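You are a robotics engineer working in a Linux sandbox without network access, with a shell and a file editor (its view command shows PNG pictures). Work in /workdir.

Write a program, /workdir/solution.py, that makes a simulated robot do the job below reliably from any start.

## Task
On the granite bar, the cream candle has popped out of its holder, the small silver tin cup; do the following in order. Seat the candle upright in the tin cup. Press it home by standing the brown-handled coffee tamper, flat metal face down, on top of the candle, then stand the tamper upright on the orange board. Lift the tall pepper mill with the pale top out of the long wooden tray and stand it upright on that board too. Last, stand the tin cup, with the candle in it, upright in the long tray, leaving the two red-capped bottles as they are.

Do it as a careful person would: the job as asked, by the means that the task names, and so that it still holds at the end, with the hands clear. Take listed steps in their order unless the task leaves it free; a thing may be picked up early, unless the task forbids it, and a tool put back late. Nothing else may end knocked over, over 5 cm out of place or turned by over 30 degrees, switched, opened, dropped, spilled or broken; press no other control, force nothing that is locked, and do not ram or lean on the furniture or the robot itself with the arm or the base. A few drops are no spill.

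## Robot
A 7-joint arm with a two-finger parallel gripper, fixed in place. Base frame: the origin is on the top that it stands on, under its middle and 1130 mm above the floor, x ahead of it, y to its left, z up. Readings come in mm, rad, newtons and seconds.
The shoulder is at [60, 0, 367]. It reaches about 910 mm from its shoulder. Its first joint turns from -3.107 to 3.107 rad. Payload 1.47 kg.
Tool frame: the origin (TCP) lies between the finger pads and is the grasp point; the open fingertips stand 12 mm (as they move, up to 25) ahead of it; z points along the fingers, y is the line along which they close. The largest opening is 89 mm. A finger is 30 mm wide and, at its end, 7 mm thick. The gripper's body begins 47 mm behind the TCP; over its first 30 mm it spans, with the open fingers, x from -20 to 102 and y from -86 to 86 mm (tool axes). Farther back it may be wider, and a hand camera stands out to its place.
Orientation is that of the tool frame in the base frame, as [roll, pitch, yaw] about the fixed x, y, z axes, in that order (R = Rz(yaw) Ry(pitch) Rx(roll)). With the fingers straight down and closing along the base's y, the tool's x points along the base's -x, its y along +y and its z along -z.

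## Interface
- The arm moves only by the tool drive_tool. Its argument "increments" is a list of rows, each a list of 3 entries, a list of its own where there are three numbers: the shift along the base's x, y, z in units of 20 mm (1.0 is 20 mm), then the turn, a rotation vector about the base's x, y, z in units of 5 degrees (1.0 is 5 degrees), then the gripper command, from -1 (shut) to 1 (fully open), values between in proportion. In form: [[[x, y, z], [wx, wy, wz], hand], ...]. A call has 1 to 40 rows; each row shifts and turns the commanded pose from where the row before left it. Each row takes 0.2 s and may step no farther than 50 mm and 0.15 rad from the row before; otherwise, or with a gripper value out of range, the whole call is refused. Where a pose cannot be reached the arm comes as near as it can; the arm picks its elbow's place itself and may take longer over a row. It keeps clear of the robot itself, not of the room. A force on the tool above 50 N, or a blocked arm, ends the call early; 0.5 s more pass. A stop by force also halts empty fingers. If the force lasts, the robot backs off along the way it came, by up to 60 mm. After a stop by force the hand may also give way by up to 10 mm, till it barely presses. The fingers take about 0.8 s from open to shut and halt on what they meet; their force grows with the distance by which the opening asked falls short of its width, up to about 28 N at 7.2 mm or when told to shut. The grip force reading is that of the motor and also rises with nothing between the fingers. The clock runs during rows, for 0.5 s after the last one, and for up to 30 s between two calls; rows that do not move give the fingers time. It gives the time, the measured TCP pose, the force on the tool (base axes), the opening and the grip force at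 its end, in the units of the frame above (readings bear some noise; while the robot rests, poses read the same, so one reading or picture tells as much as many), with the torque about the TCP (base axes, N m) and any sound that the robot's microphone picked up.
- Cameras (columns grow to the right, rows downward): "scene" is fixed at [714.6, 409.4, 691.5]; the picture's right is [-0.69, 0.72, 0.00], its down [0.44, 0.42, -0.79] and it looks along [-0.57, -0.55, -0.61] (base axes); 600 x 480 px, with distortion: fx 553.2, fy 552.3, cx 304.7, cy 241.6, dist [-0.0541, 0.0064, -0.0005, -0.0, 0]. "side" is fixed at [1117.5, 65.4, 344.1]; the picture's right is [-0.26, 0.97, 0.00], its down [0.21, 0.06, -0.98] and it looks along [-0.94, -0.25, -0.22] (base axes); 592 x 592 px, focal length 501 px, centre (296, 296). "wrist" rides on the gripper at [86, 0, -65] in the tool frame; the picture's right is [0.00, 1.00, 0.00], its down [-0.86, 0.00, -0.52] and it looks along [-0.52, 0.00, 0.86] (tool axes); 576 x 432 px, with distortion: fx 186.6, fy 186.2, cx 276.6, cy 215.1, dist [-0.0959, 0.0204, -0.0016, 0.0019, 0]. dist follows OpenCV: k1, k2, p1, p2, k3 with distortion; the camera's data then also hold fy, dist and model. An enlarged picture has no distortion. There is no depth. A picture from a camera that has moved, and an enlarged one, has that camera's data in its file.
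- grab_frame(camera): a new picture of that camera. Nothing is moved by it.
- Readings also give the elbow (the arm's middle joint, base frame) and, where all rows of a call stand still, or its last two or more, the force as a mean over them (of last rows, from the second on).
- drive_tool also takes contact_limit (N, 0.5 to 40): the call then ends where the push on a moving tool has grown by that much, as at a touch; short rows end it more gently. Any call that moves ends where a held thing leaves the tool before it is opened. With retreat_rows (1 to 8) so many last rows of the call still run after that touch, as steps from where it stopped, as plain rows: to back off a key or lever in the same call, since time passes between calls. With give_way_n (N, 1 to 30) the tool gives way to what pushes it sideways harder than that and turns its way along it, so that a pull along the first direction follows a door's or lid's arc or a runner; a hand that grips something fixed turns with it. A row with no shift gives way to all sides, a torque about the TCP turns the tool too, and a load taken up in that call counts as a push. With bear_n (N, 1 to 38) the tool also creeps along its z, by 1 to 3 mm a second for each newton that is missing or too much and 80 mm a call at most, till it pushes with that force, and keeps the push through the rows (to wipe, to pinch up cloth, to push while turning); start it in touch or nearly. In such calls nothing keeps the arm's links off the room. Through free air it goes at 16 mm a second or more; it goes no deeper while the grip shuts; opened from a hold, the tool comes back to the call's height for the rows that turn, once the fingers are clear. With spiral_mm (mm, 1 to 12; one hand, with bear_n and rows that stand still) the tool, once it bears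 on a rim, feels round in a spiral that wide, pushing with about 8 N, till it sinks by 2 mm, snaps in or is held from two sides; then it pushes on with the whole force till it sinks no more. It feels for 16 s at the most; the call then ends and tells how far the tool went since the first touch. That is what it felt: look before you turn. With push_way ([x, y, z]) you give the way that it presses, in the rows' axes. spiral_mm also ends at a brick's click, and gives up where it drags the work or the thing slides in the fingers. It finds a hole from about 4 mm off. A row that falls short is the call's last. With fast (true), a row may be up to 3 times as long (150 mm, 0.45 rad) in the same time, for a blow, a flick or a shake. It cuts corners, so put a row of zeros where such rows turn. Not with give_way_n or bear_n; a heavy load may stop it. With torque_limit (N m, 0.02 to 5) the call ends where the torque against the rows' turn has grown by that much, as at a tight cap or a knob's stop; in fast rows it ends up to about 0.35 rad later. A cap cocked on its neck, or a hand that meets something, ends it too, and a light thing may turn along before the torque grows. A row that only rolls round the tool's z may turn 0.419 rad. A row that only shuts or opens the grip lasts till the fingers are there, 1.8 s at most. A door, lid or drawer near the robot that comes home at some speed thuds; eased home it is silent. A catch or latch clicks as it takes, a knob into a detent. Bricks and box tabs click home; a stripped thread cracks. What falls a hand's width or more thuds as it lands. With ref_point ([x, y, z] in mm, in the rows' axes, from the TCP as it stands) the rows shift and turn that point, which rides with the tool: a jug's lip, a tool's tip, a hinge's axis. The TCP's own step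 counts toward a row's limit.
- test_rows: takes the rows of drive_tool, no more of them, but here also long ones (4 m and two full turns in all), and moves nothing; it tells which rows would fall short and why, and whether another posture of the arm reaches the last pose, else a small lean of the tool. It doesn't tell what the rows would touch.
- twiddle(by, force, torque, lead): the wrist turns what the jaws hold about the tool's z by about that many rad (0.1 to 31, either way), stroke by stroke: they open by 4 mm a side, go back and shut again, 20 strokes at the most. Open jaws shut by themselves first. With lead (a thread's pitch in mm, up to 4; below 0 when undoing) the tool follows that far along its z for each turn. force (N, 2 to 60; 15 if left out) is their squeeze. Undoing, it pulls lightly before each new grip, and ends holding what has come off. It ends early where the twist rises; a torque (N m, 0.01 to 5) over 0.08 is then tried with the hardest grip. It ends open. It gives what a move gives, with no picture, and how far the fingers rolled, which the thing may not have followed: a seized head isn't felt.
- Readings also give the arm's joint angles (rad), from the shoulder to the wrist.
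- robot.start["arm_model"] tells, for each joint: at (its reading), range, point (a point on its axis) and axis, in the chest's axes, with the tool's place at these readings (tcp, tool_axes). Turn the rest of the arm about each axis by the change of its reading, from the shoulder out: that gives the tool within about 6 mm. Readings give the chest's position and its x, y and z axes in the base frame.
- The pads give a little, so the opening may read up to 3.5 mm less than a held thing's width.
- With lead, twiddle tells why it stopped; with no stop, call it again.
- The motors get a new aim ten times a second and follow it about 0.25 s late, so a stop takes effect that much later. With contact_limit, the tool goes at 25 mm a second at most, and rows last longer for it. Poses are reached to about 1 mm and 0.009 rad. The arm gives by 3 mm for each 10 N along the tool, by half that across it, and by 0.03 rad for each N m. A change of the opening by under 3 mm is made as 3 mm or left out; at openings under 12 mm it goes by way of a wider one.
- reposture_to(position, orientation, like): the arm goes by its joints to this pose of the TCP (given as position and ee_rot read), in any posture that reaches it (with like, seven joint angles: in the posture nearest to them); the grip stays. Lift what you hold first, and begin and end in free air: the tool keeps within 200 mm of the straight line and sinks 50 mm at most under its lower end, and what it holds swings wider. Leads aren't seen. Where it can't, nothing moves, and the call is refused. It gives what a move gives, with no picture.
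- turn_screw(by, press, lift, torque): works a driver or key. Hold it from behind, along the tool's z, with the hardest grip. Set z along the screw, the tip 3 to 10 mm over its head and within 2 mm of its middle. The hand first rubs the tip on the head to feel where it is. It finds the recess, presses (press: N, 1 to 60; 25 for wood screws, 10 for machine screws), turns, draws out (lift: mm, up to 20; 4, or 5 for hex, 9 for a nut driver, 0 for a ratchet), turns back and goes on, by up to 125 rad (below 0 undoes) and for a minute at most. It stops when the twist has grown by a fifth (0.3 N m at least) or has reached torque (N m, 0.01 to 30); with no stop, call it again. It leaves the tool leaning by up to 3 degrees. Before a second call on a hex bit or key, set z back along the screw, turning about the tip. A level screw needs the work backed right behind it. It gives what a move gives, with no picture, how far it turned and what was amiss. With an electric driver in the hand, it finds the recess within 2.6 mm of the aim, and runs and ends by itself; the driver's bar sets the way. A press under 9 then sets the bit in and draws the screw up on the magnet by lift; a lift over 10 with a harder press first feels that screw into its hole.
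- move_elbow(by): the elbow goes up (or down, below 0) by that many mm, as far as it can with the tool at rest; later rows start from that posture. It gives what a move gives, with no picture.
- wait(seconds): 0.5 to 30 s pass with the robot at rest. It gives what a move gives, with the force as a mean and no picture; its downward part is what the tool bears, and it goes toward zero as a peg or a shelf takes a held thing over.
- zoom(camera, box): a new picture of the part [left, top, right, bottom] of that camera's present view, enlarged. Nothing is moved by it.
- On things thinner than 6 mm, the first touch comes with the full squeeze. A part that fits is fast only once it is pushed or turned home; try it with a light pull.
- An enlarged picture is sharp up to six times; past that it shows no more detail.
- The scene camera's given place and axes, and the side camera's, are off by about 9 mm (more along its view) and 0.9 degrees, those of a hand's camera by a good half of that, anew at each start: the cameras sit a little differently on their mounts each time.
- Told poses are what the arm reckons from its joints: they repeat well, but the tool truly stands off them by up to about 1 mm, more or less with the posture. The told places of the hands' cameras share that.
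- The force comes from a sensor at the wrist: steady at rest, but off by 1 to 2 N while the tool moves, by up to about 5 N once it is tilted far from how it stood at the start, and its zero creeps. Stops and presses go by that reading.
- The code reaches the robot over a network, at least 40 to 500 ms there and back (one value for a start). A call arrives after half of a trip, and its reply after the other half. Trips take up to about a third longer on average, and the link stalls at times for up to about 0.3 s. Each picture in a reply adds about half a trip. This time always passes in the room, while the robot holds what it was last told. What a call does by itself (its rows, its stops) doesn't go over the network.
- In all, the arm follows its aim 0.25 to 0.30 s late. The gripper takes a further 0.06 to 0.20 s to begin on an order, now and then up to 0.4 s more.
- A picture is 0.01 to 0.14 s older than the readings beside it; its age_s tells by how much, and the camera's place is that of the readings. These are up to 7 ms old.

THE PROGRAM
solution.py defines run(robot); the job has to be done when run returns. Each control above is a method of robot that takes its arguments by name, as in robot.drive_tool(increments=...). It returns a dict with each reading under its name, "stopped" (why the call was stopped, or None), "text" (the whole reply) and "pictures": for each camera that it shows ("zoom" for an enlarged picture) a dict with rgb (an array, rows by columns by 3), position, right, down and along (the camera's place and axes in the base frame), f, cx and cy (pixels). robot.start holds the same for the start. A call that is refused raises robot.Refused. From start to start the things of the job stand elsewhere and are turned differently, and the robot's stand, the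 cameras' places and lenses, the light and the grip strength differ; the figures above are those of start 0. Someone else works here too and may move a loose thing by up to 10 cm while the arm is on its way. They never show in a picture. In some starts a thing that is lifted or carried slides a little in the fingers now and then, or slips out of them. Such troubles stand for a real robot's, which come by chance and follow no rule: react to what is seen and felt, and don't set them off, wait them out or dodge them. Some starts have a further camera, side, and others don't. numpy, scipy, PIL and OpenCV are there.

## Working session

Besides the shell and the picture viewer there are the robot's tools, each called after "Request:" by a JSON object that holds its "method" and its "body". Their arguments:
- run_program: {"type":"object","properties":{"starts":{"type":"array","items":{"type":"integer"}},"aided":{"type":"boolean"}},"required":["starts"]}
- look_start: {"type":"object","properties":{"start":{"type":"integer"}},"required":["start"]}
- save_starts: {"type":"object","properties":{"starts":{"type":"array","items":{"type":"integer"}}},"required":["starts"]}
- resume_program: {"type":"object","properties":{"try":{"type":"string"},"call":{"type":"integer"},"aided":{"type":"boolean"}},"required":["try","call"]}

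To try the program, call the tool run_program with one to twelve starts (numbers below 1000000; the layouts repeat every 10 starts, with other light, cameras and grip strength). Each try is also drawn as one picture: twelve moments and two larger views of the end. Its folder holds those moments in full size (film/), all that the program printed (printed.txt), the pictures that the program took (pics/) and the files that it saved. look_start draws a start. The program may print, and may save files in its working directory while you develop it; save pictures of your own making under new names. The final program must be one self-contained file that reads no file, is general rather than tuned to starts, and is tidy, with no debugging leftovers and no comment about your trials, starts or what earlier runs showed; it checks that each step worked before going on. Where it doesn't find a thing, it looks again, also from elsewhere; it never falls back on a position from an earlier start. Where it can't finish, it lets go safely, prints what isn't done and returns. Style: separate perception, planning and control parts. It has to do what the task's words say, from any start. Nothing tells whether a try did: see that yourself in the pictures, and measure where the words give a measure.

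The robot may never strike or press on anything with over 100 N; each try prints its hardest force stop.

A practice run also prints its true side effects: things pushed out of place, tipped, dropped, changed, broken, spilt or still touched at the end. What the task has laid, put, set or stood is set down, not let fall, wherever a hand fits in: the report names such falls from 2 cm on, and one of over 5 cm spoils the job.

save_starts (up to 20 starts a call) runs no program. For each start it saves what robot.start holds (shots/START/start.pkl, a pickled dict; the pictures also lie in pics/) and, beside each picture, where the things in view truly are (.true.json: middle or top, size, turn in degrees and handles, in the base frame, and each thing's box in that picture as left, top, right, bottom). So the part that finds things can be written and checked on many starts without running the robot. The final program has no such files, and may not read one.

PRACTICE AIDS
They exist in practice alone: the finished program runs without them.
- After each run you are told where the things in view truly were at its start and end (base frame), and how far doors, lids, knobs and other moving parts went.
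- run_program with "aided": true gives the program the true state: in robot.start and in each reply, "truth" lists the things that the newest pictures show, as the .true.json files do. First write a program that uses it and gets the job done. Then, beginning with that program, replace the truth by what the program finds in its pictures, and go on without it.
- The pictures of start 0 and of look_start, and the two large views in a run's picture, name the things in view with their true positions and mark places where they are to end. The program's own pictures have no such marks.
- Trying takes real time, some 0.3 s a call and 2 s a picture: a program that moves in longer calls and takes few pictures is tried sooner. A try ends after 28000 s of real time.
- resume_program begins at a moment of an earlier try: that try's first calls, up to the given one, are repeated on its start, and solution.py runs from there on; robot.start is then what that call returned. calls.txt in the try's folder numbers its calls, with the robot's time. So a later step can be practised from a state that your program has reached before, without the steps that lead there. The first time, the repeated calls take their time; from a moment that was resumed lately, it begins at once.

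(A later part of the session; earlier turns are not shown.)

```bash
cd /workdir && sed -n 900,1280p solution.py
```

```text
            if shape not in without and np.linalg.norm((known[:3] - view.eye)[:2]) < 1.3 * (view.eye[2] - known[2]):
                finder = self._finder(shape, [view])
                if finder.share_shown(known) > 0.55:
                    self._confirm(finder, 13, self.STILL_THERE)

    def watch_load(self, load, view):
        """Note how a held thing sits in the fingers now, by its first picture; tells whether that could be seen."""
        slip, agreement = track_slip(load, self.arm.stance, view, self.scene.bodies([load.shape]))
        if agreement > self.STILL_THERE:
            load.slip = slip
        return agreement > self.STILL_THERE


# ===================================================================== planning

TRAVEL_HEIGHT = 350.0
STANDOFF = 75.0
GAP_OVER_BAR, GAP_OVER_THINGS = 16.0, 21.0
LEG = 140.0
MAX_TWIST = 2.4
TOO_CLOSE = 1e4  # the cost of each mm by which the hand lacks its least gap
IMPOSSIBLE = 4 * TOO_CLOSE


class Hold(NamedTuple):
    """Where a thing is gripped: the height on it, how far the fingertips go past that, and its width there."""
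    height: float
    depth: float
    width: float
    upright: bool = True  # whether it is set down upright, or as it lay

    @property
    def opening(self):
        return min(self.width + 28, FULL_OPENING)


STANDING_HOLDS = {CANDLE: Hold(70, 20, 44), CUP: Hold(50, 25, 69), FILLED_CUP: Hold(50, 25, 69),
                  TAMPER: Hold(72, 29, 39.5), MILL: Hold(215, 25, 63)}
FALLEN_HOLDS = {CANDLE: [Hold(45, 12, 44), Hold(35, 10, 44, False)],
                CUP: [Hold(48, 18, 69), Hold(48, 12, 69, False)],
                FILLED_CUP: [Hold(48, 18, 69), Hold(48, 12, 69, False)],
                TAMPER: [Hold(72, 13, 39.5), Hold(8, 12, 56, False), Hold(72, 10, 39.5, False)],
                MILL: [Hold(212, 18, 63), Hold(120, 14, 60, False), Hold(70, 14, 60, False)]}


def has_fallen(pose):
    return tilt(pose) > 0.7


def backed(stance, distance):
    """The stance drawn back along the fingers."""
    stance = np.array(stance)
    stance[..., :3] -= tool_axes(stance)[..., 2] * distance
    return stance


def raised(stance, height=TRAVEL_HEIGHT):
    stance = np.array(stance)
    stance[..., 2] = np.maximum(stance[..., 2], height)
    return stance


def way_in(stance):
    """The stances from travel height down to this one."""
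    back = backed(stance, 2 * STANDOFF)
    return [raised(back), back, backed(stance, STANDOFF), stance]


def arc(start, end):
    """Stances on a way that swings round the arm's column."""
    shares = np.linspace(0, 1, 2 + int(abs(bearing(end) - bearing(start)) // 0.25))[1:, None]
    radius, angle = (one + shares * (other - one) for one, other in (
        [np.linalg.norm(stance[:2] - SHOULDER[:2]) for stance in (start, end)], (bearing(start), bearing(end))))
    stances = start + shares * (end - start)
    stances[:, :2] = SHOULDER[:2] + radius * level(angle[:, 0])[:, :2]
    return list(stances)


def grasp_stance(shape, pose, hold, attitude):
    """The stance, with this heading, roll and lean, at which the fingers shut on a thing."""
    stance = np.concatenate([np.broadcast_to(shape.point(pose, hold.height), np.shape(attitude)), attitude], -1)
    return backed(stance, fingertip(hold.width) - hold.depth)


class Planner:
    """Chooses grasps, places and ways that keep the hand and its load clear of all else."""

    def __init__(self, scene):
        self.scene = scene

    def cramp(self, stances, opening, without):
        """A cost for each stance that grows as the hand nears things, fixtures, a bump or the wrist's limits."""
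        balls = np.vstack([finger_balls(opening), PALM_BALLS[[0, 6, 7, 13]], BODY_BALLS])
        axes = tool_axes(stances)
        ahead = axes[..., 2]
        wrist = stances[..., :3] - 247 * ahead
        to_elbow = unit(SHOULDER + UP * 290 - wrist)
        knuckle = wrist + 76 * unit(to_elbow - ahead * (to_elbow * ahead).sum(-1, keepdims=True))
        centres = np.concatenate([stances[..., None, :3] + balls[:, :3] @ np.swapaxes(axes, -1, -2),
                                  np.stack([knuckle, knuckle + 100 * to_elbow], -2)], -2)
        radii = np.r_[balls[:, 3], 55, 50]
        things = np.min([shape.distance(pose, centres) for shape, pose in self.scene.bodies(without)], 0) - radii
        cost = 0
        for gaps, least, wanted in ((things, 1, 8 + 0.8 * radii), (centres[..., 2] - radii, 1, 0.6 * radii),
                                    (self.scene.bar.room(centres) - radii, 10, 50 + radii)):
            cost = cost + (np.maximum(wanted - gaps, 0) ** 2).sum(-1) / 200
            cost = cost + TOO_CLOSE * np.ceil(np.maximum(least - gaps.min(-1), 0))
        for bump in self.scene.bumps:
            cost = cost + 30 * np.exp(-np.square((stances - bump) / [50, 50, 50, 0.4, 0.4, 0.4]).sum(-1))
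        twist = np.abs(stances[..., 3] - bearing(stances))
        folded = np.maximum(280 - np.linalg.norm((wrist - SHOULDER)[..., :2], axis=-1), 0)
        return cost + (folded / 55) ** 2 + 0.1 * twist ** 2 + IMPOSSIBLE * (twist > MAX_TWIST)

    def _approach_cost(self, stances, opening, without):
        along = [stances, backed(stances, 35), backed(stances, STANDOFF), backed(stances, 2 * STANDOFF)]
        along += [(along[-1] + raised(along[-1])) / 2]
        return np.max([self.cramp(some, opening, without) for some in along], 0)

    def grasps(self, shape, goal):
        """The first hold by which a thing can be taken and set on the goal, and its stances, the best first."""
        for hold in FALLEN_HOLDS[shape] if has_fallen(self.scene.poses[shape]) else [STANDING_HOLDS[shape]]:
            stances = self._grasps(shape, hold, goal)
            if stances:
                return hold, stances
        raise DeadEnd(f"there is no room to grip the {shape.name}")

    def _grasps(self, shape, hold, goal):
        pose, without = self.scene.poses[shape], [shape]
        if tilt(pose) > 0.15:
            headings, rolls = np.arctan2(pose[4], pose[3]) + np.array([0, np.pi]), np.radians([-20, -10, 0, 10, 20])
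        else:
            headings, rolls = np.arange(24) * np.pi / 12, [0]
        headings = bearing(pose) + wrap(headings - bearing(pose))
        attitudes = np.array(list(itertools.product(headings, rolls, np.radians(np.arange(-60, 61, 10)))))
        stances = grasp_stance(shape, pose, hold, attitudes)
        costs = self._approach_cost(stances, hold.opening, without) + np.abs(attitudes) @ [0, 20, 4]
        body = np.vstack([PALM_BALLS, BODY_BALLS])
        ranked = []
        for k in np.argsort(costs)[:80]:
            load = Load(shape, pose, stances[k], hold.width, hold.upright)
            if costs[k] < IMPOSSIBLE and (shape.distance(load.seat(), body[:, :3]) - body[:, 3]).min() > 2:
                ranked.append((costs[k] + self._placings(load, goal, stances[k, 3], without)[1].min(), k))
        return [stances[k] for cost, k in sorted(ranked) if cost < IMPOSSIBLE]

    def _placings(self, load, goal, heading, without):
        turns = np.arange(-18, 19) * np.pi / 12
        stances = load.resting_stance(goal, heading + turns)
        costs = self._approach_cost(stances, min(load.opening + 10, FULL_OPENING), without)
        return stances, costs + 0.3 * np.abs(turns) + 4 * np.square(stances[:, 4:]).sum(1)

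    def placings(self, load, goal, heading):
        """Stances at which to stand a load on the goal, the best first."""
        stances, costs = self._placings(load, goal, heading, [load.shape])
        return [stances[k] for k in np.argsort(costs) if costs[k] < IMPOSSIBLE]

    def _skim(self, load, stances):
        """These stances at the height at which load and fingers just clear what is under them, and a cost for each."""
        held = load.shape.balls(load.seat())
        balls = np.vstack([held, finger_balls(load.opening)])
        centres = stances[..., None, :3] + balls[:, :3] @ np.swapaxes(tool_axes(stances), -1, -2)
        bottoms = centres[..., 2] - balls[:, 3]
        bottoms[..., :len(held)] = load.shape.lowest(load.pose(stances))[..., None]
        floors = np.full(bottoms.shape, GAP_OVER_BAR)
        cost = (np.maximum(70 - self.scene.bar.inset(centres[..., 0, :]), 0) / 30) ** 2
        cost += (np.maximum(60 + load.shape.radius - self.scene.bar.room(centres[..., 0, :]), 0) / 4) ** 2
        for shape, pose in self.scene.bodies([load.shape]):
            gaps = shape.level_distance(pose, centres) - balls[:, 3]
            floors = np.where(gaps < 8, np.maximum(floors, shape.highest(pose) + GAP_OVER_THINGS), floors)
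            cost += (np.clip(30 - gaps[..., :len(held)].min(-1), 0, 30) / 15) ** 2
        lift = (floors - bottoms).max(-1)
        return stances + lift[..., None] * np.r_[UP, 0, 0, 0], cost + ((bottoms[..., 0] + lift) / 40) ** 2

    def carry_legs(self, load, start, end):
        """A low way for a load to over a stance, round things rather than over them, as level and upright legs."""
        def ways(bends, count):
            knots = np.repeat(np.linspace(start, end, 4)[None], len(bends), 0)
            knots[:, 1:3, [0, 1, 3]] += bends.reshape(-1, 2, 3) * [1, 1, 0.004]
            shares = np.linspace(0, 3, 3 * count + 1)
            return np.maximum(1 - np.abs(shares[:, None] - np.arange(4)), 0) @ knots

        def strides(stances):
            return np.linalg.norm(np.diff(stances, axis=-2) * [1, 1, 0, 50, 150, 150], axis=-1)

        def merit(bends):
            stances, cost = self._skim(load, ways(bends, 8))
            cost = 1 + cost + np.minimum(self.cramp(stances, load.opening, [load.shape]), 300)
            steps = strides(stances)
            return -((cost[:, 1:] + cost[:, :-1]) * steps).sum(1) - 0.01 * np.square(steps).sum(1)

        if self.scene.bar.room(start) < 90:  # lift off along the fingers, away from a fixture's knobs
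            start = backed(start, 24)
        span = np.linalg.norm((end - start)[:2])
        bends = climb(merit, np.zeros(6), 0.25 * span, rounds=7, batch=64)[0] if span > 30 else np.zeros(6)
        way = self._skim(load, ways(bends[None], 2 + int(strides(ways(bends[None], 1)).max() // 10))[0])[0]
        if self.cramp(way, load.opening, [load.shape]).max() > IMPOSSIBLE:
            raise Setback(f"there is no clear way for the {load.shape.name}")
        legs, last = [], start
        for flat in np.split(way, np.flatnonzero(np.abs(np.diff(way[:, 2])) > 6) + 1):
            if legs and flat[0, 2] < last[2]:
                last = raised(flat[0], last[2])
                legs[-1] = np.vstack([legs[-1], last])
            legs.append([np.r_[last[:2], flat[0, 2], last[3:]]])
            legs += np.array_split(flat, 1 + int(strides(flat).sum() // LEG))
            last = flat[-1]
        return legs

    def _room(self, points, without):
        """The level distance from points to the nearest low thing and to the nearest tall one."""
        low, tall = np.full(len(points), 1000.0), self.scene.bar.room(points) - 40
        for shape, pose in self.scene.bodies(without):
            gaps = tall if shape.highest(pose) > 150 else low
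            np.minimum(gaps, shape.level_distance(pose, points), out=gaps)
        return low, tall

    def _crowding(self, shape, points, without):
        low, tall = self._room(points, without)
        return (np.maximum(shape.radius + 60 - low, 0) ** 2 + 0.3 * np.maximum(140 - tall, 0) ** 2
                + np.maximum(90 - self.scene.bar.inset(points), 0) ** 2) / 10

    def board_spot(self, shape):
        """A roomy place well within the board. The tamper keeps to the side away from the mill's way."""
        poses = self.scene.poses
        points = self.scene.grounded(lattice(poses[BOARD] - 160, poses[BOARD] + 160, 5).reshape(-1, 3))
        points = points[BOARD.inset(poses[BOARD], points) > shape.radius + 28]
        cost = self._crowding(shape, points, [shape])
        if shape is MILL:
            cost += np.maximum(190 - FILLED_CUP.level_distance(poses[FILLED_CUP], points), 0) ** 2 / 50
            cost += np.maximum(170 - self.scene.bar.inset(points), 0) - BOARD.inset(poses[BOARD], points)
        else:
            cost -= 0.3 * MILL.level_distance(poses[MILL], points)
        return points[cost.argmin()]

    def tray_spot(self):
        """The roomiest place on the tray's middle line."""
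        tray = self.scene.poses[TRAY]
        points = self.scene.grounded(tray[:3] + np.outer(np.arange(-110, 111), tray[3:]))
        to_end = TRAY.half[0] - TRAY.wall - np.abs(np.arange(-110, 111))
        room = np.minimum(to_end, self._room(points, [FILLED_CUP])[1] - 10)
        if room.max() < CUP.radius:
            raise DeadEnd("there is no room for the cup in the tray")
        return points[room.argmax()]

    def free_spot(self, shape, near):
        """A clear place near this point, off the mat and rather off the board, to put a thing on for a while."""
        poses = self.scene.poses
        points = self.scene.grounded(lattice(near - 400, near + 401, 10).reshape(-1, 3))
        edge_gaps = np.minimum(np.abs(BOARD.inset(poses[BOARD], points)),
                               TRAY.level_distance(poses[TRAY], points) - MAT_REACH)
        points = points[edge_gaps > shape.radius + 5]
        cost = self._crowding(shape, points, [shape]) + np.linalg.norm((points - near[:3])[:, :2], axis=1)
        cost += 200 * (points[:, 2] > 0) * (shape is not MILL)
        return points[cost.argmin()]


# ====================================================================== control

class Link:
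    """The robot's controls, with a refused call turned into a setback."""

    def __init__(self, robot):
        self._robot, self.start = robot, robot.start

    def __getattr__(self, control):
        def call(**arguments):
            try:
                return getattr(self._robot, control)(**arguments)
            except self._robot.Refused as refusal:
                raise Setback(f"{control} was refused: {refusal}") from refusal
        return call


class Arm:
    """Drives the hand through stances and keeps track of what it was last told."""
    ROW_TIME, ROW_SHIFT, ROW_TURN, MAX_ROWS = 0.2, 20.0, np.radians(5), 40

    def __init__(self, robot):
        self.robot = robot
        self.grip = 1.0
        self._read(robot.start)
        self.aim = self.stance.copy()

    def _read(self, reply):
        position, axes = np.array(reply["position"]), Rotation.from_euler("xyz", reply["ee_rot"]).as_matrix()
        self.stance = np.r_[position, 0, roll_and_lean(axes[2])]
        turn = axes @ tool_axes(self.stance).T
        roughly = bearing(position) - reply["joint angles"][6]
        self.stance[3] = roughly + wrap(np.arctan2(turn[1, 0], turn[0, 0]) - roughly)
        self.opening, self.elbow = reply["grip_width"], np.array(reply["elbow"])
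        self.force = np.array(reply.get("mean force", reply["ft_force"]))
        return reply

    def _rows(self, stances):
        stances = np.vstack([self.aim, stances])
        axes = tool_axes(stances)
        turns = Rotation.from_matrix(axes[1:] @ np.swapaxes(axes[:-1], 1, 2)).as_rotvec() / self.ROW_TURN
        shifts = np.diff(stances[:, :3], axis=0) / self.ROW_SHIFT
        return [[shift.tolist(), turn.tolist(), self.grip] for shift, turn in zip(shifts, turns)]

    def _paced(self, way, speed):
        """One stance for each row along a way, with a gentle start and stop."""
        way, step = np.vstack([self.aim, way]), speed * self.ROW_TIME
        changes = np.diff(way, axis=0)
        rows = np.maximum(np.linalg.norm(changes[:, :3], axis=1) / step,
                          np.abs(changes[:, 3:]).sum(1) / min(0.13, step / 150))
        along = np.r_[0, np.cumsum(rows + 1e-6)]
        paces = np.r_[0.5, np.ones(int(along[-1])), 0.6, 0.25]
        stops = np.cumsum(paces) / paces.sum() * along[-1]
        return np.column_stack([np.interp(stops, along, column) for column in way.T])

    def _drive(self, stances, **options):
        """Go through stances, a row for each; gives those that were not reached, and why if it was a stop."""
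        while len(stances):
            part = stances[:self.MAX_ROWS]
            stop = self._read(self.robot.drive_tool(increments=self._rows(part), **options))["stopped"]
            if stop or self._miss(part[-1]) > 2.5:
                self.aim = self.stance.copy()
                return stances[np.argmin(self._miss(part)):], stop
            self.aim, stances = part[-1] + 0.2 * (self.stance - part[-1]), stances[self.MAX_ROWS:]
        return stances, None

    def _miss(self, stances):
        return np.abs((self.stance - stances) * [1, 1, 1, 70, 70, 70]).max(-1)

    def first_in_reach(self, stances, way_to):
        """The first stance whose way the arm can follow, else the first that it reaches with its elbow elsewhere."""
        awkward = []
        for stance in stances:
            verdict = self.robot.test_rows(increments=self._rows(way_to(stance)))
            if "would fall short" not in verdict:
                return stance
            if "another posture of the arm reaches" in verdict["text"]:
                awkward.append(stance)
        if not awkward:
            raise DeadEnd("the hand finds no clear way to where it is needed")
        return awkward[0]

    def move(self, way, speed=180.0, **options):
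        """Follow a way to its end; where the arm falls short, shift the elbow and go on."""
        end = way[-1]
        for leeway in (70, 20, 0):
            self.raise_elbow(leeway)
            way, stop = self._drive(self._paced(way, speed), **options)
            if stop:
                raise Bump("the hand met something") if "force" in stop else Setback(stop.split(";")[0])
            if not len(way):
                return
        if self._miss(end) > 6:
            raise Setback("the arm fell short of its aim")

    def touch(self, stance, speed, force):
        """Move toward a stance until something is met; tells whether it was."""
        stop = self._drive(self._paced([stance], speed), contact_limit=force)[1]
        if stop and "force" not in stop:
            raise Setback(stop.split(";")[0])
        return bool(stop)

    def _stay(self, rows, **options):
        return self._read(self.robot.drive_tool(increments=[[[0, 0, 0], [0, 0, 0], self.grip]] * rows, **options))

    def bear_down(self, force):
        """Push straight down with this force for a moment; gives by how much the push grew."""
        before = self.force[2]
        self._stay(14, bear_n=force, push_way=[0, 0, -1])
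        self.aim = self.stance.copy()
        return self.force[2] - before

    def set_opening(self, opening):
        self.grip = float(np.clip(2 * opening / FULL_OPENING - 1, -1, 1))
        self._stay(1)

    def raise_elbow(self, leeway):
        """Keep the elbow over the arm's line, away from the stand's pole and from what is beside the robot."""
        if abs(np.cross(level(bearing(self.stance)), self.elbow - SHOULDER)[2]) > leeway:
            self._read(self.robot.move_elbow(by=150))
            self.aim = self.stance.copy()


class Handler:
    """Picks things up, carries them and sets them down, watching each stage."""
    SAFE_SLIP = np.array([10.0, 6.0, 6.0])
    CARRY_TOUCH, LANDING_TOUCH, GRIP_TOUCH = 2.5, 4.0, 6.0
```

```bash
cd /workdir && sed -n 1280,1620p solution.py; grep -n "dlog\|terr\b\|truth\|open(" solution.py; awk 'length>120' solution.py
```

```text
    CARRY_TOUCH, LANDING_TOUCH, GRIP_TOUCH = 2.5, 4.0, 6.0

    def __init__(self, arm, eyes, planner, scene):
        self.arm, self.eyes, self.planner, self.scene = arm, eyes, planner, scene
        self.load = None

    def rise(self):
        """Draw the empty hand back and up to travel height."""
        if self.arm.aim[2] < TRAVEL_HEIGHT - 5:
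            ways = [[back, raised(back)] for back in (backed(self.arm.aim, d) for d in (STANDOFF, 35, 0))]
            costs = [self.planner.cramp(np.linspace(*way, 5), self.arm.opening, ()).sum() if self.scene.bar else 0
                     for way in ways]
            self.arm.move(ways[int(np.argmin(costs))], speed=140)

    def travel(self, stance):
        self.rise()
        self.arm.move(arc(self.arm.aim, raised(stance)) + [stance])

    def pick(self, shape, goal):
        """Grip a thing in a way that lets it be set down on the goal."""
        def way_to(grasp):
            return arc(self.arm.aim, way_in(grasp)[0]) + way_in(grasp)[1:]

        self.rise()
        hold, grasps = self.planner.grasps(shape, goal)
        way = way_in(self.arm.first_in_reach(grasps[:25], way_to))
        self.travel(way[0])
        self.arm.set_opening(hold.opening)
        self.eyes.check_scene(self.eyes.look())
        self.arm.move(way[1:3], speed=140)
        view = self.eyes.look()
        self.eyes.check_scene(view, without=[shape])
        self.eyes.measure(shape, view)
        self.grip(shape, hold)

    def grip(self, shape, hold):
        """From just before a thing, close in on it and shut the fingers."""
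        pose = self.scene.poses[shape]
        grasp = grasp_stance(shape, pose, hold, self.arm.aim[3:])
        self.arm.move(way_in(grasp)[2:], speed=25, contact_limit=self.GRIP_TOUCH)
        self.arm.set_opening(0)
        if abs(self.arm.opening - hold.width) > 8:
            self.arm.set_opening(hold.opening)
            raise Setback(f"the fingers did not shut on the {shape.name}")
        self.load = Load(shape, pose, self.arm.stance, self.arm.opening, hold.upright)
        self.load.first_look = self.eyes.look(), self.load.pose(self.arm.stance)

    def holds(self):
        return self.load is not None and self.arm.opening > 20

    def _note_load(self):
        if not self.holds():
            raise Setback(f"the {self.load.shape.name} slipped out of the fingers")
        self.scene.poses[self.load.shape] = self.load.pose(self.arm.stance)

    def _watch(self, strict):
        """See how the load sits; if strict, it must still sit well and all round it must be in place."""
        load = self.load
        self._note_load()
        view = self.eyes.look()
        tracked = self.eyes.watch_load(load, view)
        if strict:
            if not tracked or (np.r_[load.slip[0], np.abs(load.slip[1:])] > self.SAFE_SLIP).any():
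                raise Setback(f"the {load.shape.name} slid in the fingers")
            self.eyes.check_scene(view, without=[load.shape])

    def carry(self, goal, strict=True):
        """Bring the load to just over the goal; after a touch on the way, look at it and go on a little higher."""
        for spare in (0, 5, 10, 20, 30):
            try:
                return self._follow_legs(goal, spare, strict)
            except Bump:
                self._watch(strict)
        raise Bump(f"the {self.load.shape.name} keeps meeting something")

    def _follow_legs(self, goal, spare, strict):
        """Go leg by leg, feeling for touches except on the way up, with a look after each."""
        load, placing = self.load, self._placing(goal)
        first_slip = load.slip
        for leg in self.planner.carry_legs(load, self.arm.aim, placing):
            leg = leg + np.r_[UP * (spare + load.slip[0] - first_slip[0]), 0, 0, 0]
            if len(leg) == 1 and leg[0, 2] > self.arm.aim[2]:
                self.arm.move(leg, speed=70)
            else:
                self.arm.move(leg, speed=70, contact_limit=self.CARRY_TOUCH)
            self._watch(strict)
        if np.abs(load.slip - first_slip)[1:].max() > 1.5:
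            self.arm.move([load.resting_stance(np.r_[goal[:2], self.load_height()], placing[3])], speed=70)

    def _placing(self, goal):
        def way_to(stance):
            over = [raised(s, s[2] + 60) for s in (self.arm.aim, stance)]
            return over[:1] + arc(*over) + way_in(stance)[::-1]
        return self.arm.first_in_reach(self.planner.placings(self.load, goal, self.arm.aim[3])[:4], way_to)

    def load_height(self):
        self._note_load()
        return self.load.shape.lowest(self.scene.poses[self.load.shape])

    def lower(self, goal):
        """Lower the load straight down until it stands; gives how far over the goal it came to rest."""
        down = self.arm.aim.copy()
        down[2] += goal[2] - self.load_height() - 20
        if not self.arm.touch(down, speed=12, force=self.LANDING_TOUCH):
            raise Setback(f"nothing was felt under the {self.load.shape.name}")
        return self.load_height() - goal[2]

    def let_go(self):
        self._note_load()
        self.arm.set_opening(self.load.opening + (10 if self.load.opening > 66 else 20))
        self.load = None

    def step_back(self, shape, goal):
        """Draw the open fingers off a thing, and see that it stands on the goal."""
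        self.scene.poses[shape] = shape.standing(goal)
        self.arm.move([backed(self.arm.aim, STANDOFF + 10)], speed=70)
        self.eyes.measure(shape, self.eyes.look(), Eyes.FOUND)

    def put_down(self, goal):
        """Stand the load on the goal and take the fingers off it."""
        load = self.load
        self.carry(goal)
        if self.lower(goal) > 20:
            raise Setback(f"something is in the way under the {load.shape.name}")
        self.let_go()
        if load.kept_attitude is not None:
            raise Setback(f"the {load.shape.name} had to be laid in the open first")
        self.step_back(load.shape, goal)

    def clear_hand(self):
        """Set what is still held on a free place, or else straight down, and take the hand out of the way."""
        if self.load:
            self.arm.set_opening(0)
        if self.holds():
            self._watch(strict=False)
            with contextlib.suppress(Setback):
                self.carry(self.planner.free_spot(self.load.shape, self.load.pose(self.arm.stance)), strict=False)
            with contextlib.suppress(Setback):
                self.lower(np.zeros(3))
        if self.holds():
            self.let_go()
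        self.load = None
        self.rise()


class Scout:
    """Takes the hand camera to where it can find and measure things."""
    SWEEP_X, SWEEP_YS = 300, (-490, -290, -90, 110)

    def __init__(self, hand):
        self.hand, self.arm, self.eyes, self.planner, self.scene = hand, hand.arm, hand.eyes, hand.planner, hand.scene
        self.stations, self.surveyed = self.SWEEP_YS, False

    def _view_from(self, stance):
        self.hand.travel(stance)
        return self.eyes.look()

    def _overview(self, y, heading=0.0, x=SWEEP_X):
        return self._view_from(np.array([x, y, TRAVEL_HEIGHT, heading, 0, 0]))

    def _survey(self):
        """Map the bar in a sweep along it, and calibrate the camera with two low views over the board."""
        first, *rest = self.SWEEP_YS
        views = [self._overview(y, heading) for y, heading in zip(rest, (-0.5, 0.0, 0.5))]
        self.eyes.map_bar(views)
        self.eyes.map_fixtures(views)
        onward = [y for y in range(200, 420, 20)
                  if self.scene.bar.room(np.linspace(self.arm.aim[:2], [self.SWEEP_X, y])).min() > 170][-1:]
        self.stations = [first, *rest, *onward]
        views += [self._overview(y) for y in [*onward, first]]
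        self._map(views)
        board = self.scene.poses[BOARD]
        for twist in (-1.5, 1.5):
            stances = np.array([[*board[:2], z, bearing(board) + twist, 0, 0] for z in (170, 230, TRAVEL_HEIGHT)])
            costs = np.maximum(self.planner.cramp(stances, FULL_OPENING, ()), 3)
            views.append(self._view_from(stances[costs.argmin()]))
        self._map(views)
        self.surveyed = True

    def _map(self, views):
        self.eyes.map_bar(views)
        self._find_things(views)
        self.eyes.map_fixtures(views)

    def _find_things(self, views):
        """Find all things afresh; for one that doesn't show, look again from elsewhere."""
        self.scene.poses.clear()
        missing = self.eyes.find_all(views, may_have_fallen=self.surveyed)
        for (x, heading), y in itertools.product(((380, 0.9), (240, -0.9)), self.stations):
            if missing:
                views.append(self._overview(y, heading, x))
                missing = self.eyes.find_all(views, may_have_fallen=True)
        if missing:
            raise DeadEnd(f"the {missing[0]} is nowhere to be seen")

    def look_round(self):
        self.hand.rise()
        self.arm.set_opening(FULL_OPENING)
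        if self.surveyed:
            nearest_first = sorted(self.stations, reverse=bool(self.arm.aim[1] > np.mean(self.stations)))
            self._find_things([self._overview(y) for y in nearest_first])
        else:
            self._survey()

    def inspect(self, shape, side=(0, 0)):
        """Measure a thing from close over it, or more from the side of this level direction; gives the view."""
        spot = self.scene.poses[shape][:2] + np.multiply(side, 80)
        stances = np.array([[*spot, z, bearing(spot) + twist, 0, 0]
                            for z in (150, 220, TRAVEL_HEIGHT) for twist in np.arange(-8, 9) / 4])
        costs = self.planner.cramp(stances, self.arm.opening, ()) + stances[:, 2] / 20
        best = stances[np.argmin(costs - 10 * level(stances[:, 3])[:, :2] @ side)]
        return self.eyes.measure(shape, self._view_from(best))

    def find_wick(self):
        """Look at both ends of the fallen candle, and let its axis point to the one with the wick."""
        poses, contrasts, flip = self.scene.poses, [], [1, 1, 1, -1, -1, -1]
        for _ in range(2):
            poses[CANDLE] = poses[CANDLE] * flip
            view = self.inspect(CANDLE, side=poses[CANDLE][3:5])
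            contrasts.append(wick_contrast(view, poses[CANDLE]))
        if contrasts[0] > contrasts[1]:
            poses[CANDLE] = poses[CANDLE] * flip


# ====================================================================== the job

class Job:
    """Does the first step that the scene shows to be open, over and over, till a fresh look round shows none."""
    MAX_ROUNDS, PATIENCE = 40, 14
    SEAT_FORCE, PRESS_FORCE = 9.0, 25.0

    def __init__(self, robot):
        robot = Link(robot)
        self.scene, self.arm = Scene(), Arm(robot)
        self.planner = Planner(self.scene)
        self.hand = Handler(self.arm, Eyes(robot, self.arm, self.scene), self.planner, self.scene)
        self.scout = Scout(self.hand)
        self.pressed = False

    def stand(self, shape, goal):
        self.hand.pick(shape, goal)
        self.hand.put_down(goal)

    def stand_up(self, shape):
        poses = self.scene.poses
        if shape is CANDLE and abs(poses[CANDLE][5]) < 0.3:
            self.scout.find_wick()
        if shape is FILLED_CUP:
            self.pressed = False  # the fall may have loosened the candle
        self.stand(shape, self.planner.free_spot(shape, poses[BOARD]))

    def stand_on_board(self, shape):
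        self.stand(shape, self.planner.board_spot(shape))

    def stand_in_tray(self, shape):
        self.stand(shape, self.planner.tray_spot())

    def bring_down(self, shape, goal):
        """Bring a thing down on the goal and keep hold of it; gives how far over the goal it rests."""
        self.hand.pick(shape, goal)
        self.hand.carry(goal)
        return self.hand.lower(goal)

    def seat_candle(self):
        poses = self.scene.poses
        self.scout.inspect(CUP)
        floor = CUP.point(poses[CUP], CUP_FLOOR)
        proud = self.bring_down(CANDLE, floor)
        if proud > 35:
            raise Setback("the candle came down on the cup's rim")
        if proud > 4:
            self.arm.bear_down(self.SEAT_FORCE)
        FILLED_CUP.set_proud(max(self.hand.load_height() - floor[2], 0))
        self.hand.let_go()
        del poses[CANDLE]
        self.hand.step_back(FILLED_CUP, CUP.point(poses.pop(CUP), 0))

    def press_candle(self):
        """Press the candle with the tamper, let the tamper stand on it, and take it on to the board."""
        poses = self.scene.poses
        self.scout.inspect(FILLED_CUP)
        foot = FILLED_CUP.point(poses[FILLED_CUP], 0)
        top = foot + UP * SEATED_HEIGHT
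        if not -8 < self.bring_down(TAMPER, top) < 30:
            raise Setback("the tamper did not come down on the candle")
        force = self.arm.bear_down(self.PRESS_FORCE)
        proud = max(self.hand.load_height() - top[2], 0)
        self.pressed = force > self.SEAT_FORCE and proud < 6
        FILLED_CUP.set_proud(0 if self.pressed else proud)
        poses[FILLED_CUP] = FILLED_CUP.standing(foot)
        self.hand.let_go()
        self.hand.step_back(TAMPER, foot + UP * FILLED_CUP.height)
        self.hand.grip(TAMPER, STANDING_HOLDS[TAMPER])
        self.hand.put_down(self.planner.board_spot(TAMPER) if self.pressed else self.planner.free_spot(TAMPER, top))

    def open_steps(self):
        """What is still to do, in order, as (words, action)."""
        scene = self.scene
        seated = FILLED_CUP in scene.poses
        self.pressed = self.pressed and seated
        steps = [(not has_fallen(scene.poses[shape]), f"stand the {shape.name} up again", partial(self.stand_up, shape))
                 for shape in FALLEN_HOLDS if shape in scene.poses]
        steps += [
            (seated, "seat the candle in the cup", self.seat_candle),
            (self.pressed, "press the candle home with the tamper", self.press_candle),
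            (scene.stands_on(TAMPER, BOARD), "stand the tamper on the board", partial(self.stand_on_board, TAMPER)),
            (scene.stands_on(MILL, BOARD), "stand the pepper mill on the board", partial(self.stand_on_board, MILL)),
            (seated and scene.stands_on(FILLED_CUP, TRAY), "stand the cup with the candle in the tray",
             partial(self.stand_in_tray, FILLED_CUP))]
        return [(words, action) for done, words, action in steps if not done]

    def run(self):
        left, patience, unsure = ["the whole job"], self.PATIENCE, True
        for _ in range(self.MAX_ROUNDS):
            try:
                if unsure:
                    self.hand.clear_hand()
                    self.scout.look_round()
                steps = self.open_steps()
                if unsure and not steps:
                    print("The job is done.")
                    return
                left, unsure = [words for words, _ in steps] or ["the last check"], not steps
                if steps:
                    steps[0][1]()
            except Setback as setback:
                print(f"Setback: {setback}")
                if isinstance(setback, Bump):
                    self.scene.bumps.append(self.arm.stance)
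                patience, unsure = patience - setback.weight, True
                if patience < 0:
                    break
        with contextlib.suppress(Setback):
            self.hand.clear_hand()
        print("Not done: " + "; ".join(left))


def run(robot):
    Job(robot).run()
```

Request:
{"method": "run_program", "body": {"starts": [30,31,32,33], "aided": false}}

```text
start 30: the program ran to its end; ended at 333 s after 189 calls; force stops 0; side effects: none; picture: runs/014_start30/film.png
truly, at the start (base frame, mm): candle middle [435.0, -144.0, 35.0], turned -54.0 degrees; tin cup middle [219.0, -171.0, 25.0], turned -12.0 degrees; tamper middle [371.0, 135.0, 43.0], turned 56.0 degrees; orange board middle [340.0, -10.0, 2.0], turned 90.0 degrees; pepper pot middle [271.0, -400.0, 136.0], turned 90.0 degrees; wooden tray middle [270.0, -480.0, 31.0], turned 90.0 degrees; microwave power dial middle [398.0, 321.0, 212.0], turned to 180.0 degrees (shut 0.0, open 180.0); microwave timer dial middle [398.0, 321.0, 106.0], turned to -0.0 degrees (shut 0.0, open 300.0); microwave door middle [159.0, 348.0, 154.0], turned to 0.0 degrees (shut 0.0, open 100.0)
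truly, at the end (base frame, mm): candle middle [270.0, -394.0, 51.0], turned -22.0 degrees; tin cup middle [270.0, -394.0, 38.0], turned 19.0 degrees; tamper middle [431.0, 26.0, 47.0], turned 56.0 degrees; orange board middle [340.0, -10.0, 2.0], turned 90.0 degrees; pepper pot middle [319.0, -11.0, 128.0], turned 90.0 degrees; wooden tray middle [270.0, -481.0, 31.0], turned 90.0 degrees; microwave power dial middle [398.0, 321.0, 212.0], turned to 180.0 degrees (shut 0.0, open 180.0); microwave timer dial middle [398.0, 321.0, 106.0], turned to -0.0 degrees (shut 0.0, open 300.0); microwave door middle [159.0, 348.0, 154.0], turned to 0.0 degrees (shut 0.0, open 100.0); rice packet middle [173.0, 490.0, 384.0], turned 0.0 degrees; dark plate middle [125.0, 490.0, 303.0], turned 90.0 degrees; salt packet middle [90.0, 490.0, 384.0], turned 0.0 degrees
truly, parts that move: microwave power dial turns from 0 (shut) to 180 (open) degrees: 180 at the start, 180 to 180 on the way, 180 at the end; microwave timer dial turns from 0 (shut) to 300 (open) degrees: -0 at the start, -0 to -0 on the way, -0 at the end; microwave door turns from 0 (shut) to 100 (open) degrees: 0 at the start, 0 to 0 on the way, 0 at the end; bottle cooler right lid slides from 0 (shut) to 470 (open) mm: 0 at the start, 0 to 0 on the way, 0 at the end; bottle cooler left lid slides from 0 (shut) to 470 (open) mm: 460 at the start, 460 to 460 on the way, 460 at the end; microwave turntable turns from 0 (shut) to 90 (open) degrees: 0 at the start, 0 to 0 on the way, 0 at the end
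The job is done.

start 31: the program ran to its end; ended at 553 s after 240 calls; force stops 0; side effects: none; picture: runs/014_start31/film.png
truly, at the start (base frame, mm): candle middle [466.0, -248.0, 35.0], turned 126.0 degrees; tin cup middle [118.0, -263.0, 25.0], turned 137.0 degrees; tamper middle [418.0, 211.0, 43.0], turned 102.0 degrees; orange board middle [294.0, 11.0, 2.0], turned -71.0 degrees; pepper pot middle [271.0, -400.0, 136.0], turned 90.0 degrees; wooden tray middle [270.0, -480.0, 31.0], turned 90.0 degrees; microwave power dial middle [398.0, 321.0, 212.0], turned to 180.0 degrees (shut 0.0, open 180.0); microwave timer dial middle [398.0, 321.0, 106.0], turned to -0.0 degrees (shut 0.0, open 300.0)
truly, at the end (base frame, mm): candle middle [272.0, -394.0, 52.0], turned -174.0 degrees; tin cup middle [271.0, -394.0, 38.0], turned -163.0 degrees; tamper middle [369.0, 76.0, 47.0], turned 99.0 degrees; orange board middle [294.0, 11.0, 2.0], turned -71.0 degrees; pepper pot middle [264.0, 0.0, 128.0], turned 105.0 degrees; wooden tray middle [270.0, -481.0, 31.0], turned 90.0 degrees; microwave power dial middle [398.0, 321.0, 212.0], turned to 180.0 degrees (shut 0.0, open 180.0); microwave timer dial middle [398.0, 321.0, 106.0], turned to -0.0 degrees (shut 0.0, open 300.0); microwave door middle [159.0, 348.0, 154.0], turned to 0.0 degrees (shut 0.0, open 100.0); tea box middle [365.0, 500.0, 375.0], turned 10.0 degrees; rice packet middle [173.0, 490.0, 384.0], turned 0.0 degrees; dark plate middle [125.0, 490.0, 303.0], turned 90.0 degrees; salt packet middle [90.0, 490.0, 384.0], turned 0.0 degrees
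truly, parts that move: microwave power dial turns from 0 (shut) to 180 (open) degrees: 180 at the start, 180 to 180 on the way, 180 at the end; microwave timer dial turns from 0 (shut) to 300 (open) degrees: -0 at the start, -0 to -0 on the way, -0 at the end; microwave door turns from 0 (shut) to 100 (open) degrees: 0 at the start, 0 to 0 on the way, 0 at the end; bottle cooler left lid slides from 0 (shut) to 470 (open) mm: 460 at the start, 460 to 460 on the way, 460 at the end; bottle cooler right lid slides from 0 (shut) to 470 (open) mm: 0 at the start, 0 to 0 on the way, 0 at the end; microwave turntable turns from 0 (shut) to 90 (open) degrees: 0 at the start, 0 to 0 on the way, 0 at the end
Setback: the arm fell short of its aim
Setback: the arm fell short of its aim
The job is done.

start 32: the program ran to its end; ended at 369 s after 192 calls; force stops 0; side effects: none; picture: runs/014_start32/film.png
truly, at the start (base frame, mm): candle middle [442.0, -283.0, 35.0], turned -21.0 degrees; tin cup middle [108.0, -209.0, 25.0], turned 178.0 degrees; tamper middle [377.0, 188.0, 43.0], turned -125.0 degrees; orange board middle [340.0, -10.0, 2.0], turned 90.0 degrees; pepper pot middle [271.0, -400.0, 136.0], turned 90.0 degrees; wooden tray middle [270.0, -480.0, 31.0], turned 90.0 degrees; microwave power dial middle [398.0, 321.0, 212.0], turned to 180.0 degrees (shut 0.0, open 180.0)
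truly, at the end (base frame, mm): candle middle [271.0, -396.0, 52.0], turned 70.0 degrees; tin cup middle [271.0, -396.0, 38.0], turned -91.0 degrees; tamper middle [431.0, 26.0, 47.0], turned -124.0 degrees; orange board middle [340.0, -10.0, 2.0], turned 90.0 degrees; pepper pot middle [315.0, -10.0, 128.0], turned 90.0 degrees; wooden tray middle [270.0, -481.0, 31.0], turned 90.0 degrees; microwave power dial middle [398.0, 321.0, 212.0], turned to 180.0 degrees (shut 0.0, open 180.0); microwave timer dial middle [398.0, 321.0, 106.0], turned to -0.0 degrees (shut 0.0, open 300.0); microwave door middle [159.0, 348.0, 154.0], turned to 0.0 degrees (shut 0.0, open 100.0); rice packet middle [173.0, 490.0, 384.0], turned 0.0 degrees; dark plate middle [125.0, 490.0, 303.0], turned 90.0 degrees; salt packet middle [90.0, 490.0, 384.0], turned 0.0 degrees
truly, parts that move: microwave power dial turns from 0 (shut) to 180 (open) degrees: 180 at the start, 180 to 180 on the way, 180 at the end; microwave timer dial turns from 0 (shut) to 300 (open) degrees: -0 at the start, -0 to -0 on the way, -0 at the end; microwave door turns from 0 (shut) to 100 (open) degrees: 0 at the start, 0 to 0 on the way, 0 at the end; bottle cooler left lid slides from 0 (shut) to 470 (open) mm: 460 at the start, 460 to 460 on the way, 460 at the end; bottle cooler right lid slides from 0 (shut) to 470 (open) mm: 0 at the start, 0 to 0 on the way, 0 at the end; microwave turntable turns from 0 (shut) to 90 (open) degrees: 0 at the start, 0 to 0 on the way, 0 at the end
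The job is done.

start 33: the program ran to its end; ended at 357 s after 199 calls; force stops 0; side effects: none; picture: runs/014_start33/film.png
truly, at the start (base frame, mm): candle middle [391.0, -143.0, 35.0], turned -54.0 degrees; tin cup middle [132.0, -199.0, 25.0], turned 60.0 degrees; tamper middle [371.0, 182.0, 43.0], turned 143.0 degrees; orange board middle [340.0, -10.0, 2.0], turned 90.0 degrees; pepper pot middle [274.0, -374.0, 136.0], turned -93.0 degrees; wooden tray middle [270.0, -480.0, 31.0], turned 90.0 degrees; vinegar bottle middle [270.0, -495.0, 130.0], turned -105.0 degrees; vinegar bottle middle [270.0, -575.0, 130.0], turned -143.0 degrees; straw mat middle [301.0, -468.0, 2.0], its own corners [[403.0, -703.0, 2.0], [401.0, -246.0, 2.0], [204.0, -237.0, 2.0], [206.0, -694.0, 2.0]], 100% lying open
truly, at the end (base frame, mm): candle middle [275.0, -395.0, 51.0], turned 22.0 degrees; tin cup middle [275.0, -395.0, 38.0], turned 136.0 degrees; tamper middle [431.0, 26.0, 47.0], turned 143.0 degrees; orange board middle [340.0, -10.0, 2.0], turned 90.0 degrees; pepper pot middle [316.0, -9.0, 128.0], turned -93.0 degrees; wooden tray middle [271.0, -482.0, 31.0], turned 90.0 degrees; microwave power dial middle [398.0, 321.0, 212.0], turned to 180.0 degrees (shut 0.0, open 180.0); microwave timer dial middle [398.0, 321.0, 106.0], turned to -0.0 degrees (shut 0.0, open 300.0); microwave door middle [159.0, 348.0, 154.0], turned to 0.0 degrees (shut 0.0, open 100.0); rice packet middle [173.0, 490.0, 384.0], turned 0.0 degrees; dark plate middle [125.0, 490.0, 303.0], turned 90.0 degrees; salt packet middle [90.0, 490.0, 384.0], turned 0.0 degrees
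truly, parts that move: microwave power dial turns from 0 (shut) to 180 (open) degrees: 180 at the start, 180 to 180 on the way, 180 at the end; microwave timer dial turns from 0 (shut) to 300 (open) degrees: -0 at the start, -0 to -0 on the way, -0 at the end; microwave door turns from 0 (shut) to 100 (open) degrees: 0 at the start, 0 to 0 on the way, 0 at the end; bottle cooler right lid slides from 0 (shut) to 470 (open) mm: 0 at the start, 0 to 0 on the way, 0 at the end; bottle cooler left lid slides from 0 (shut) to 470 (open) mm: 460 at the start, 460 to 460 on the way, 460 at the end; microwave turntable turns from 0 (shut) to 90 (open) degrees: 0 at the start, 0 to 0 on the way, 0 at the end
The job is done.
```

```bash
cd /workdir && ls runs/014_start31 && cut -c1-230 runs/014_start31/calls.txt | sed -n 1,130p
```

```text
calls.txt
film
film.png
pics
printed.txt
solution.py
1 1.5 s move_elbow
2 3.4 s drive_tool
3 4.6 s drive_tool
4 11.7 s drive_tool
5 12.1 s grab_frame
6 13.6 s move_elbow
7 16.1 s drive_tool
8 16.5 s grab_frame
9 18.3 s move_elbow
10 20.9 s drive_tool
11 21.2 s grab_frame
12 23.3 s move_elbow
13 28.6 s drive_tool
14 29.0 s grab_frame
15 44.3 s move_elbow
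16 49.8 s drive_tool
17 50.1 s grab_frame
18 51.5 s move_elbow
19 53.9 s drive_tool
20 55.1 s move_elbow
21 61.8 s drive_tool
22 62.2 s grab_frame
23 83.5 s move_elbow
24 85.9 s drive_tool
25 87.1 s move_elbow
26 91.4 s drive_tool
27 92.6 s move_elbow
28 94.0 s drive_tool
29 95.3 s move_elbow
30 96.4 s drive_tool
31 97.5 s drive_tool
32 98.8 s move_elbow
33 102.4 s drive_tool
34 102.8 s grab_frame
35 104.9 s move_elbow
36 107.4 s drive_tool
37 107.7 s grab_frame
38 109.1 s move_elbow
39 111.7 s drive_tool
40 112.0 s grab_frame
41 114.1 s move_elbow
42 119.0 s drive_tool
43 120.3 s move_elbow
44 121.5 s drive_tool
45 122.7 s move_elbow
46 123.8 s drive_tool
47 124.9 s drive_tool
48 126.1 s move_elbow
49 128.4 s drive_tool
50 128.8 s grab_frame
51 131.1 s move_elbow
52 134.3 s drive_tool
53 134.7 s grab_frame
54 137.5 s drive_tool
55 137.9 s grab_frame
56 140.0 s move_elbow
57 145.6 s drive_tool
58 146.0 s grab_frame
59 164.1 s drive_tool
60 164.4 s grab_frame
61 166.9 s drive_tool
62 168.2 s move_elbow
63 174.9 s drive_tool
64 175.4 s grab_frame
65 197.1 s move_elbow
66 199.4 s drive_tool
67 206.0 s drive_tool
68 206.4 s grab_frame
69 207.0 s zoom
70 209.1 s move_elbow
71 211.9 s drive_tool
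72 212.7 s test_rows
73 216.2 s drive_tool
74 217.7 s drive_tool
75 218.1 s grab_frame
76 221.4 s drive_tool
77 221.8 s grab_frame
78 222.3 s zoom
79 227.2 s drive_tool
80 229.4 s drive_tool
81 229.8 s grab_frame
82 230.3 s test_rows
83 232.4 s move_elbow
84 234.0 s drive_tool
85 234.4 s grab_frame
86 238.0 s drive_tool
87 238.4 s grab_frame
88 243.3 s drive_tool
89 243.7 s grab_frame
90 250.1 s drive_tool
91 250.5 s grab_frame
92 252.9 s drive_tool
93 253.3 s grab_frame
94 257.5 s drive_tool
95 258.0 s grab_frame
96 263.6 s drive_tool
97 267.4 s drive_tool
98 269.7 s drive_tool
99 272.4 s drive_tool
100 272.8 s grab_frame
101 273.4 s zoom
102 276.4 s drive_tool
103 279.3 s drive_tool
104 279.7 s grab_frame
105 280.2 s zoom
106 282.8 s drive_tool
107 283.6 s test_rows
108 288.7 s drive_tool
109 290.4 s drive_tool
110 290.8 s grab_frame
111 292.4 s move_elbow
112 295.4 s drive_tool
113 295.8 s grab_frame
114 296.4 s zoom
115 298.0 s move_elbow
116 302.5 s drive_tool
117 304.2 s drive_tool
118 304.6 s grab_frame
119 305.1 s test_rows
120 307.2 s move_elbow
121 308.9 s drive_tool
122 309.2 s grab_frame
123 315.6 s drive_tool
124 315.9 s grab_frame
125 322.5 s drive_tool
126 322.8 s grab_frame
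127 329.3 s drive_tool
128 329.7 s grab_frame
129 336.2 s drive_tool
130 336.7 s grab_frame
```

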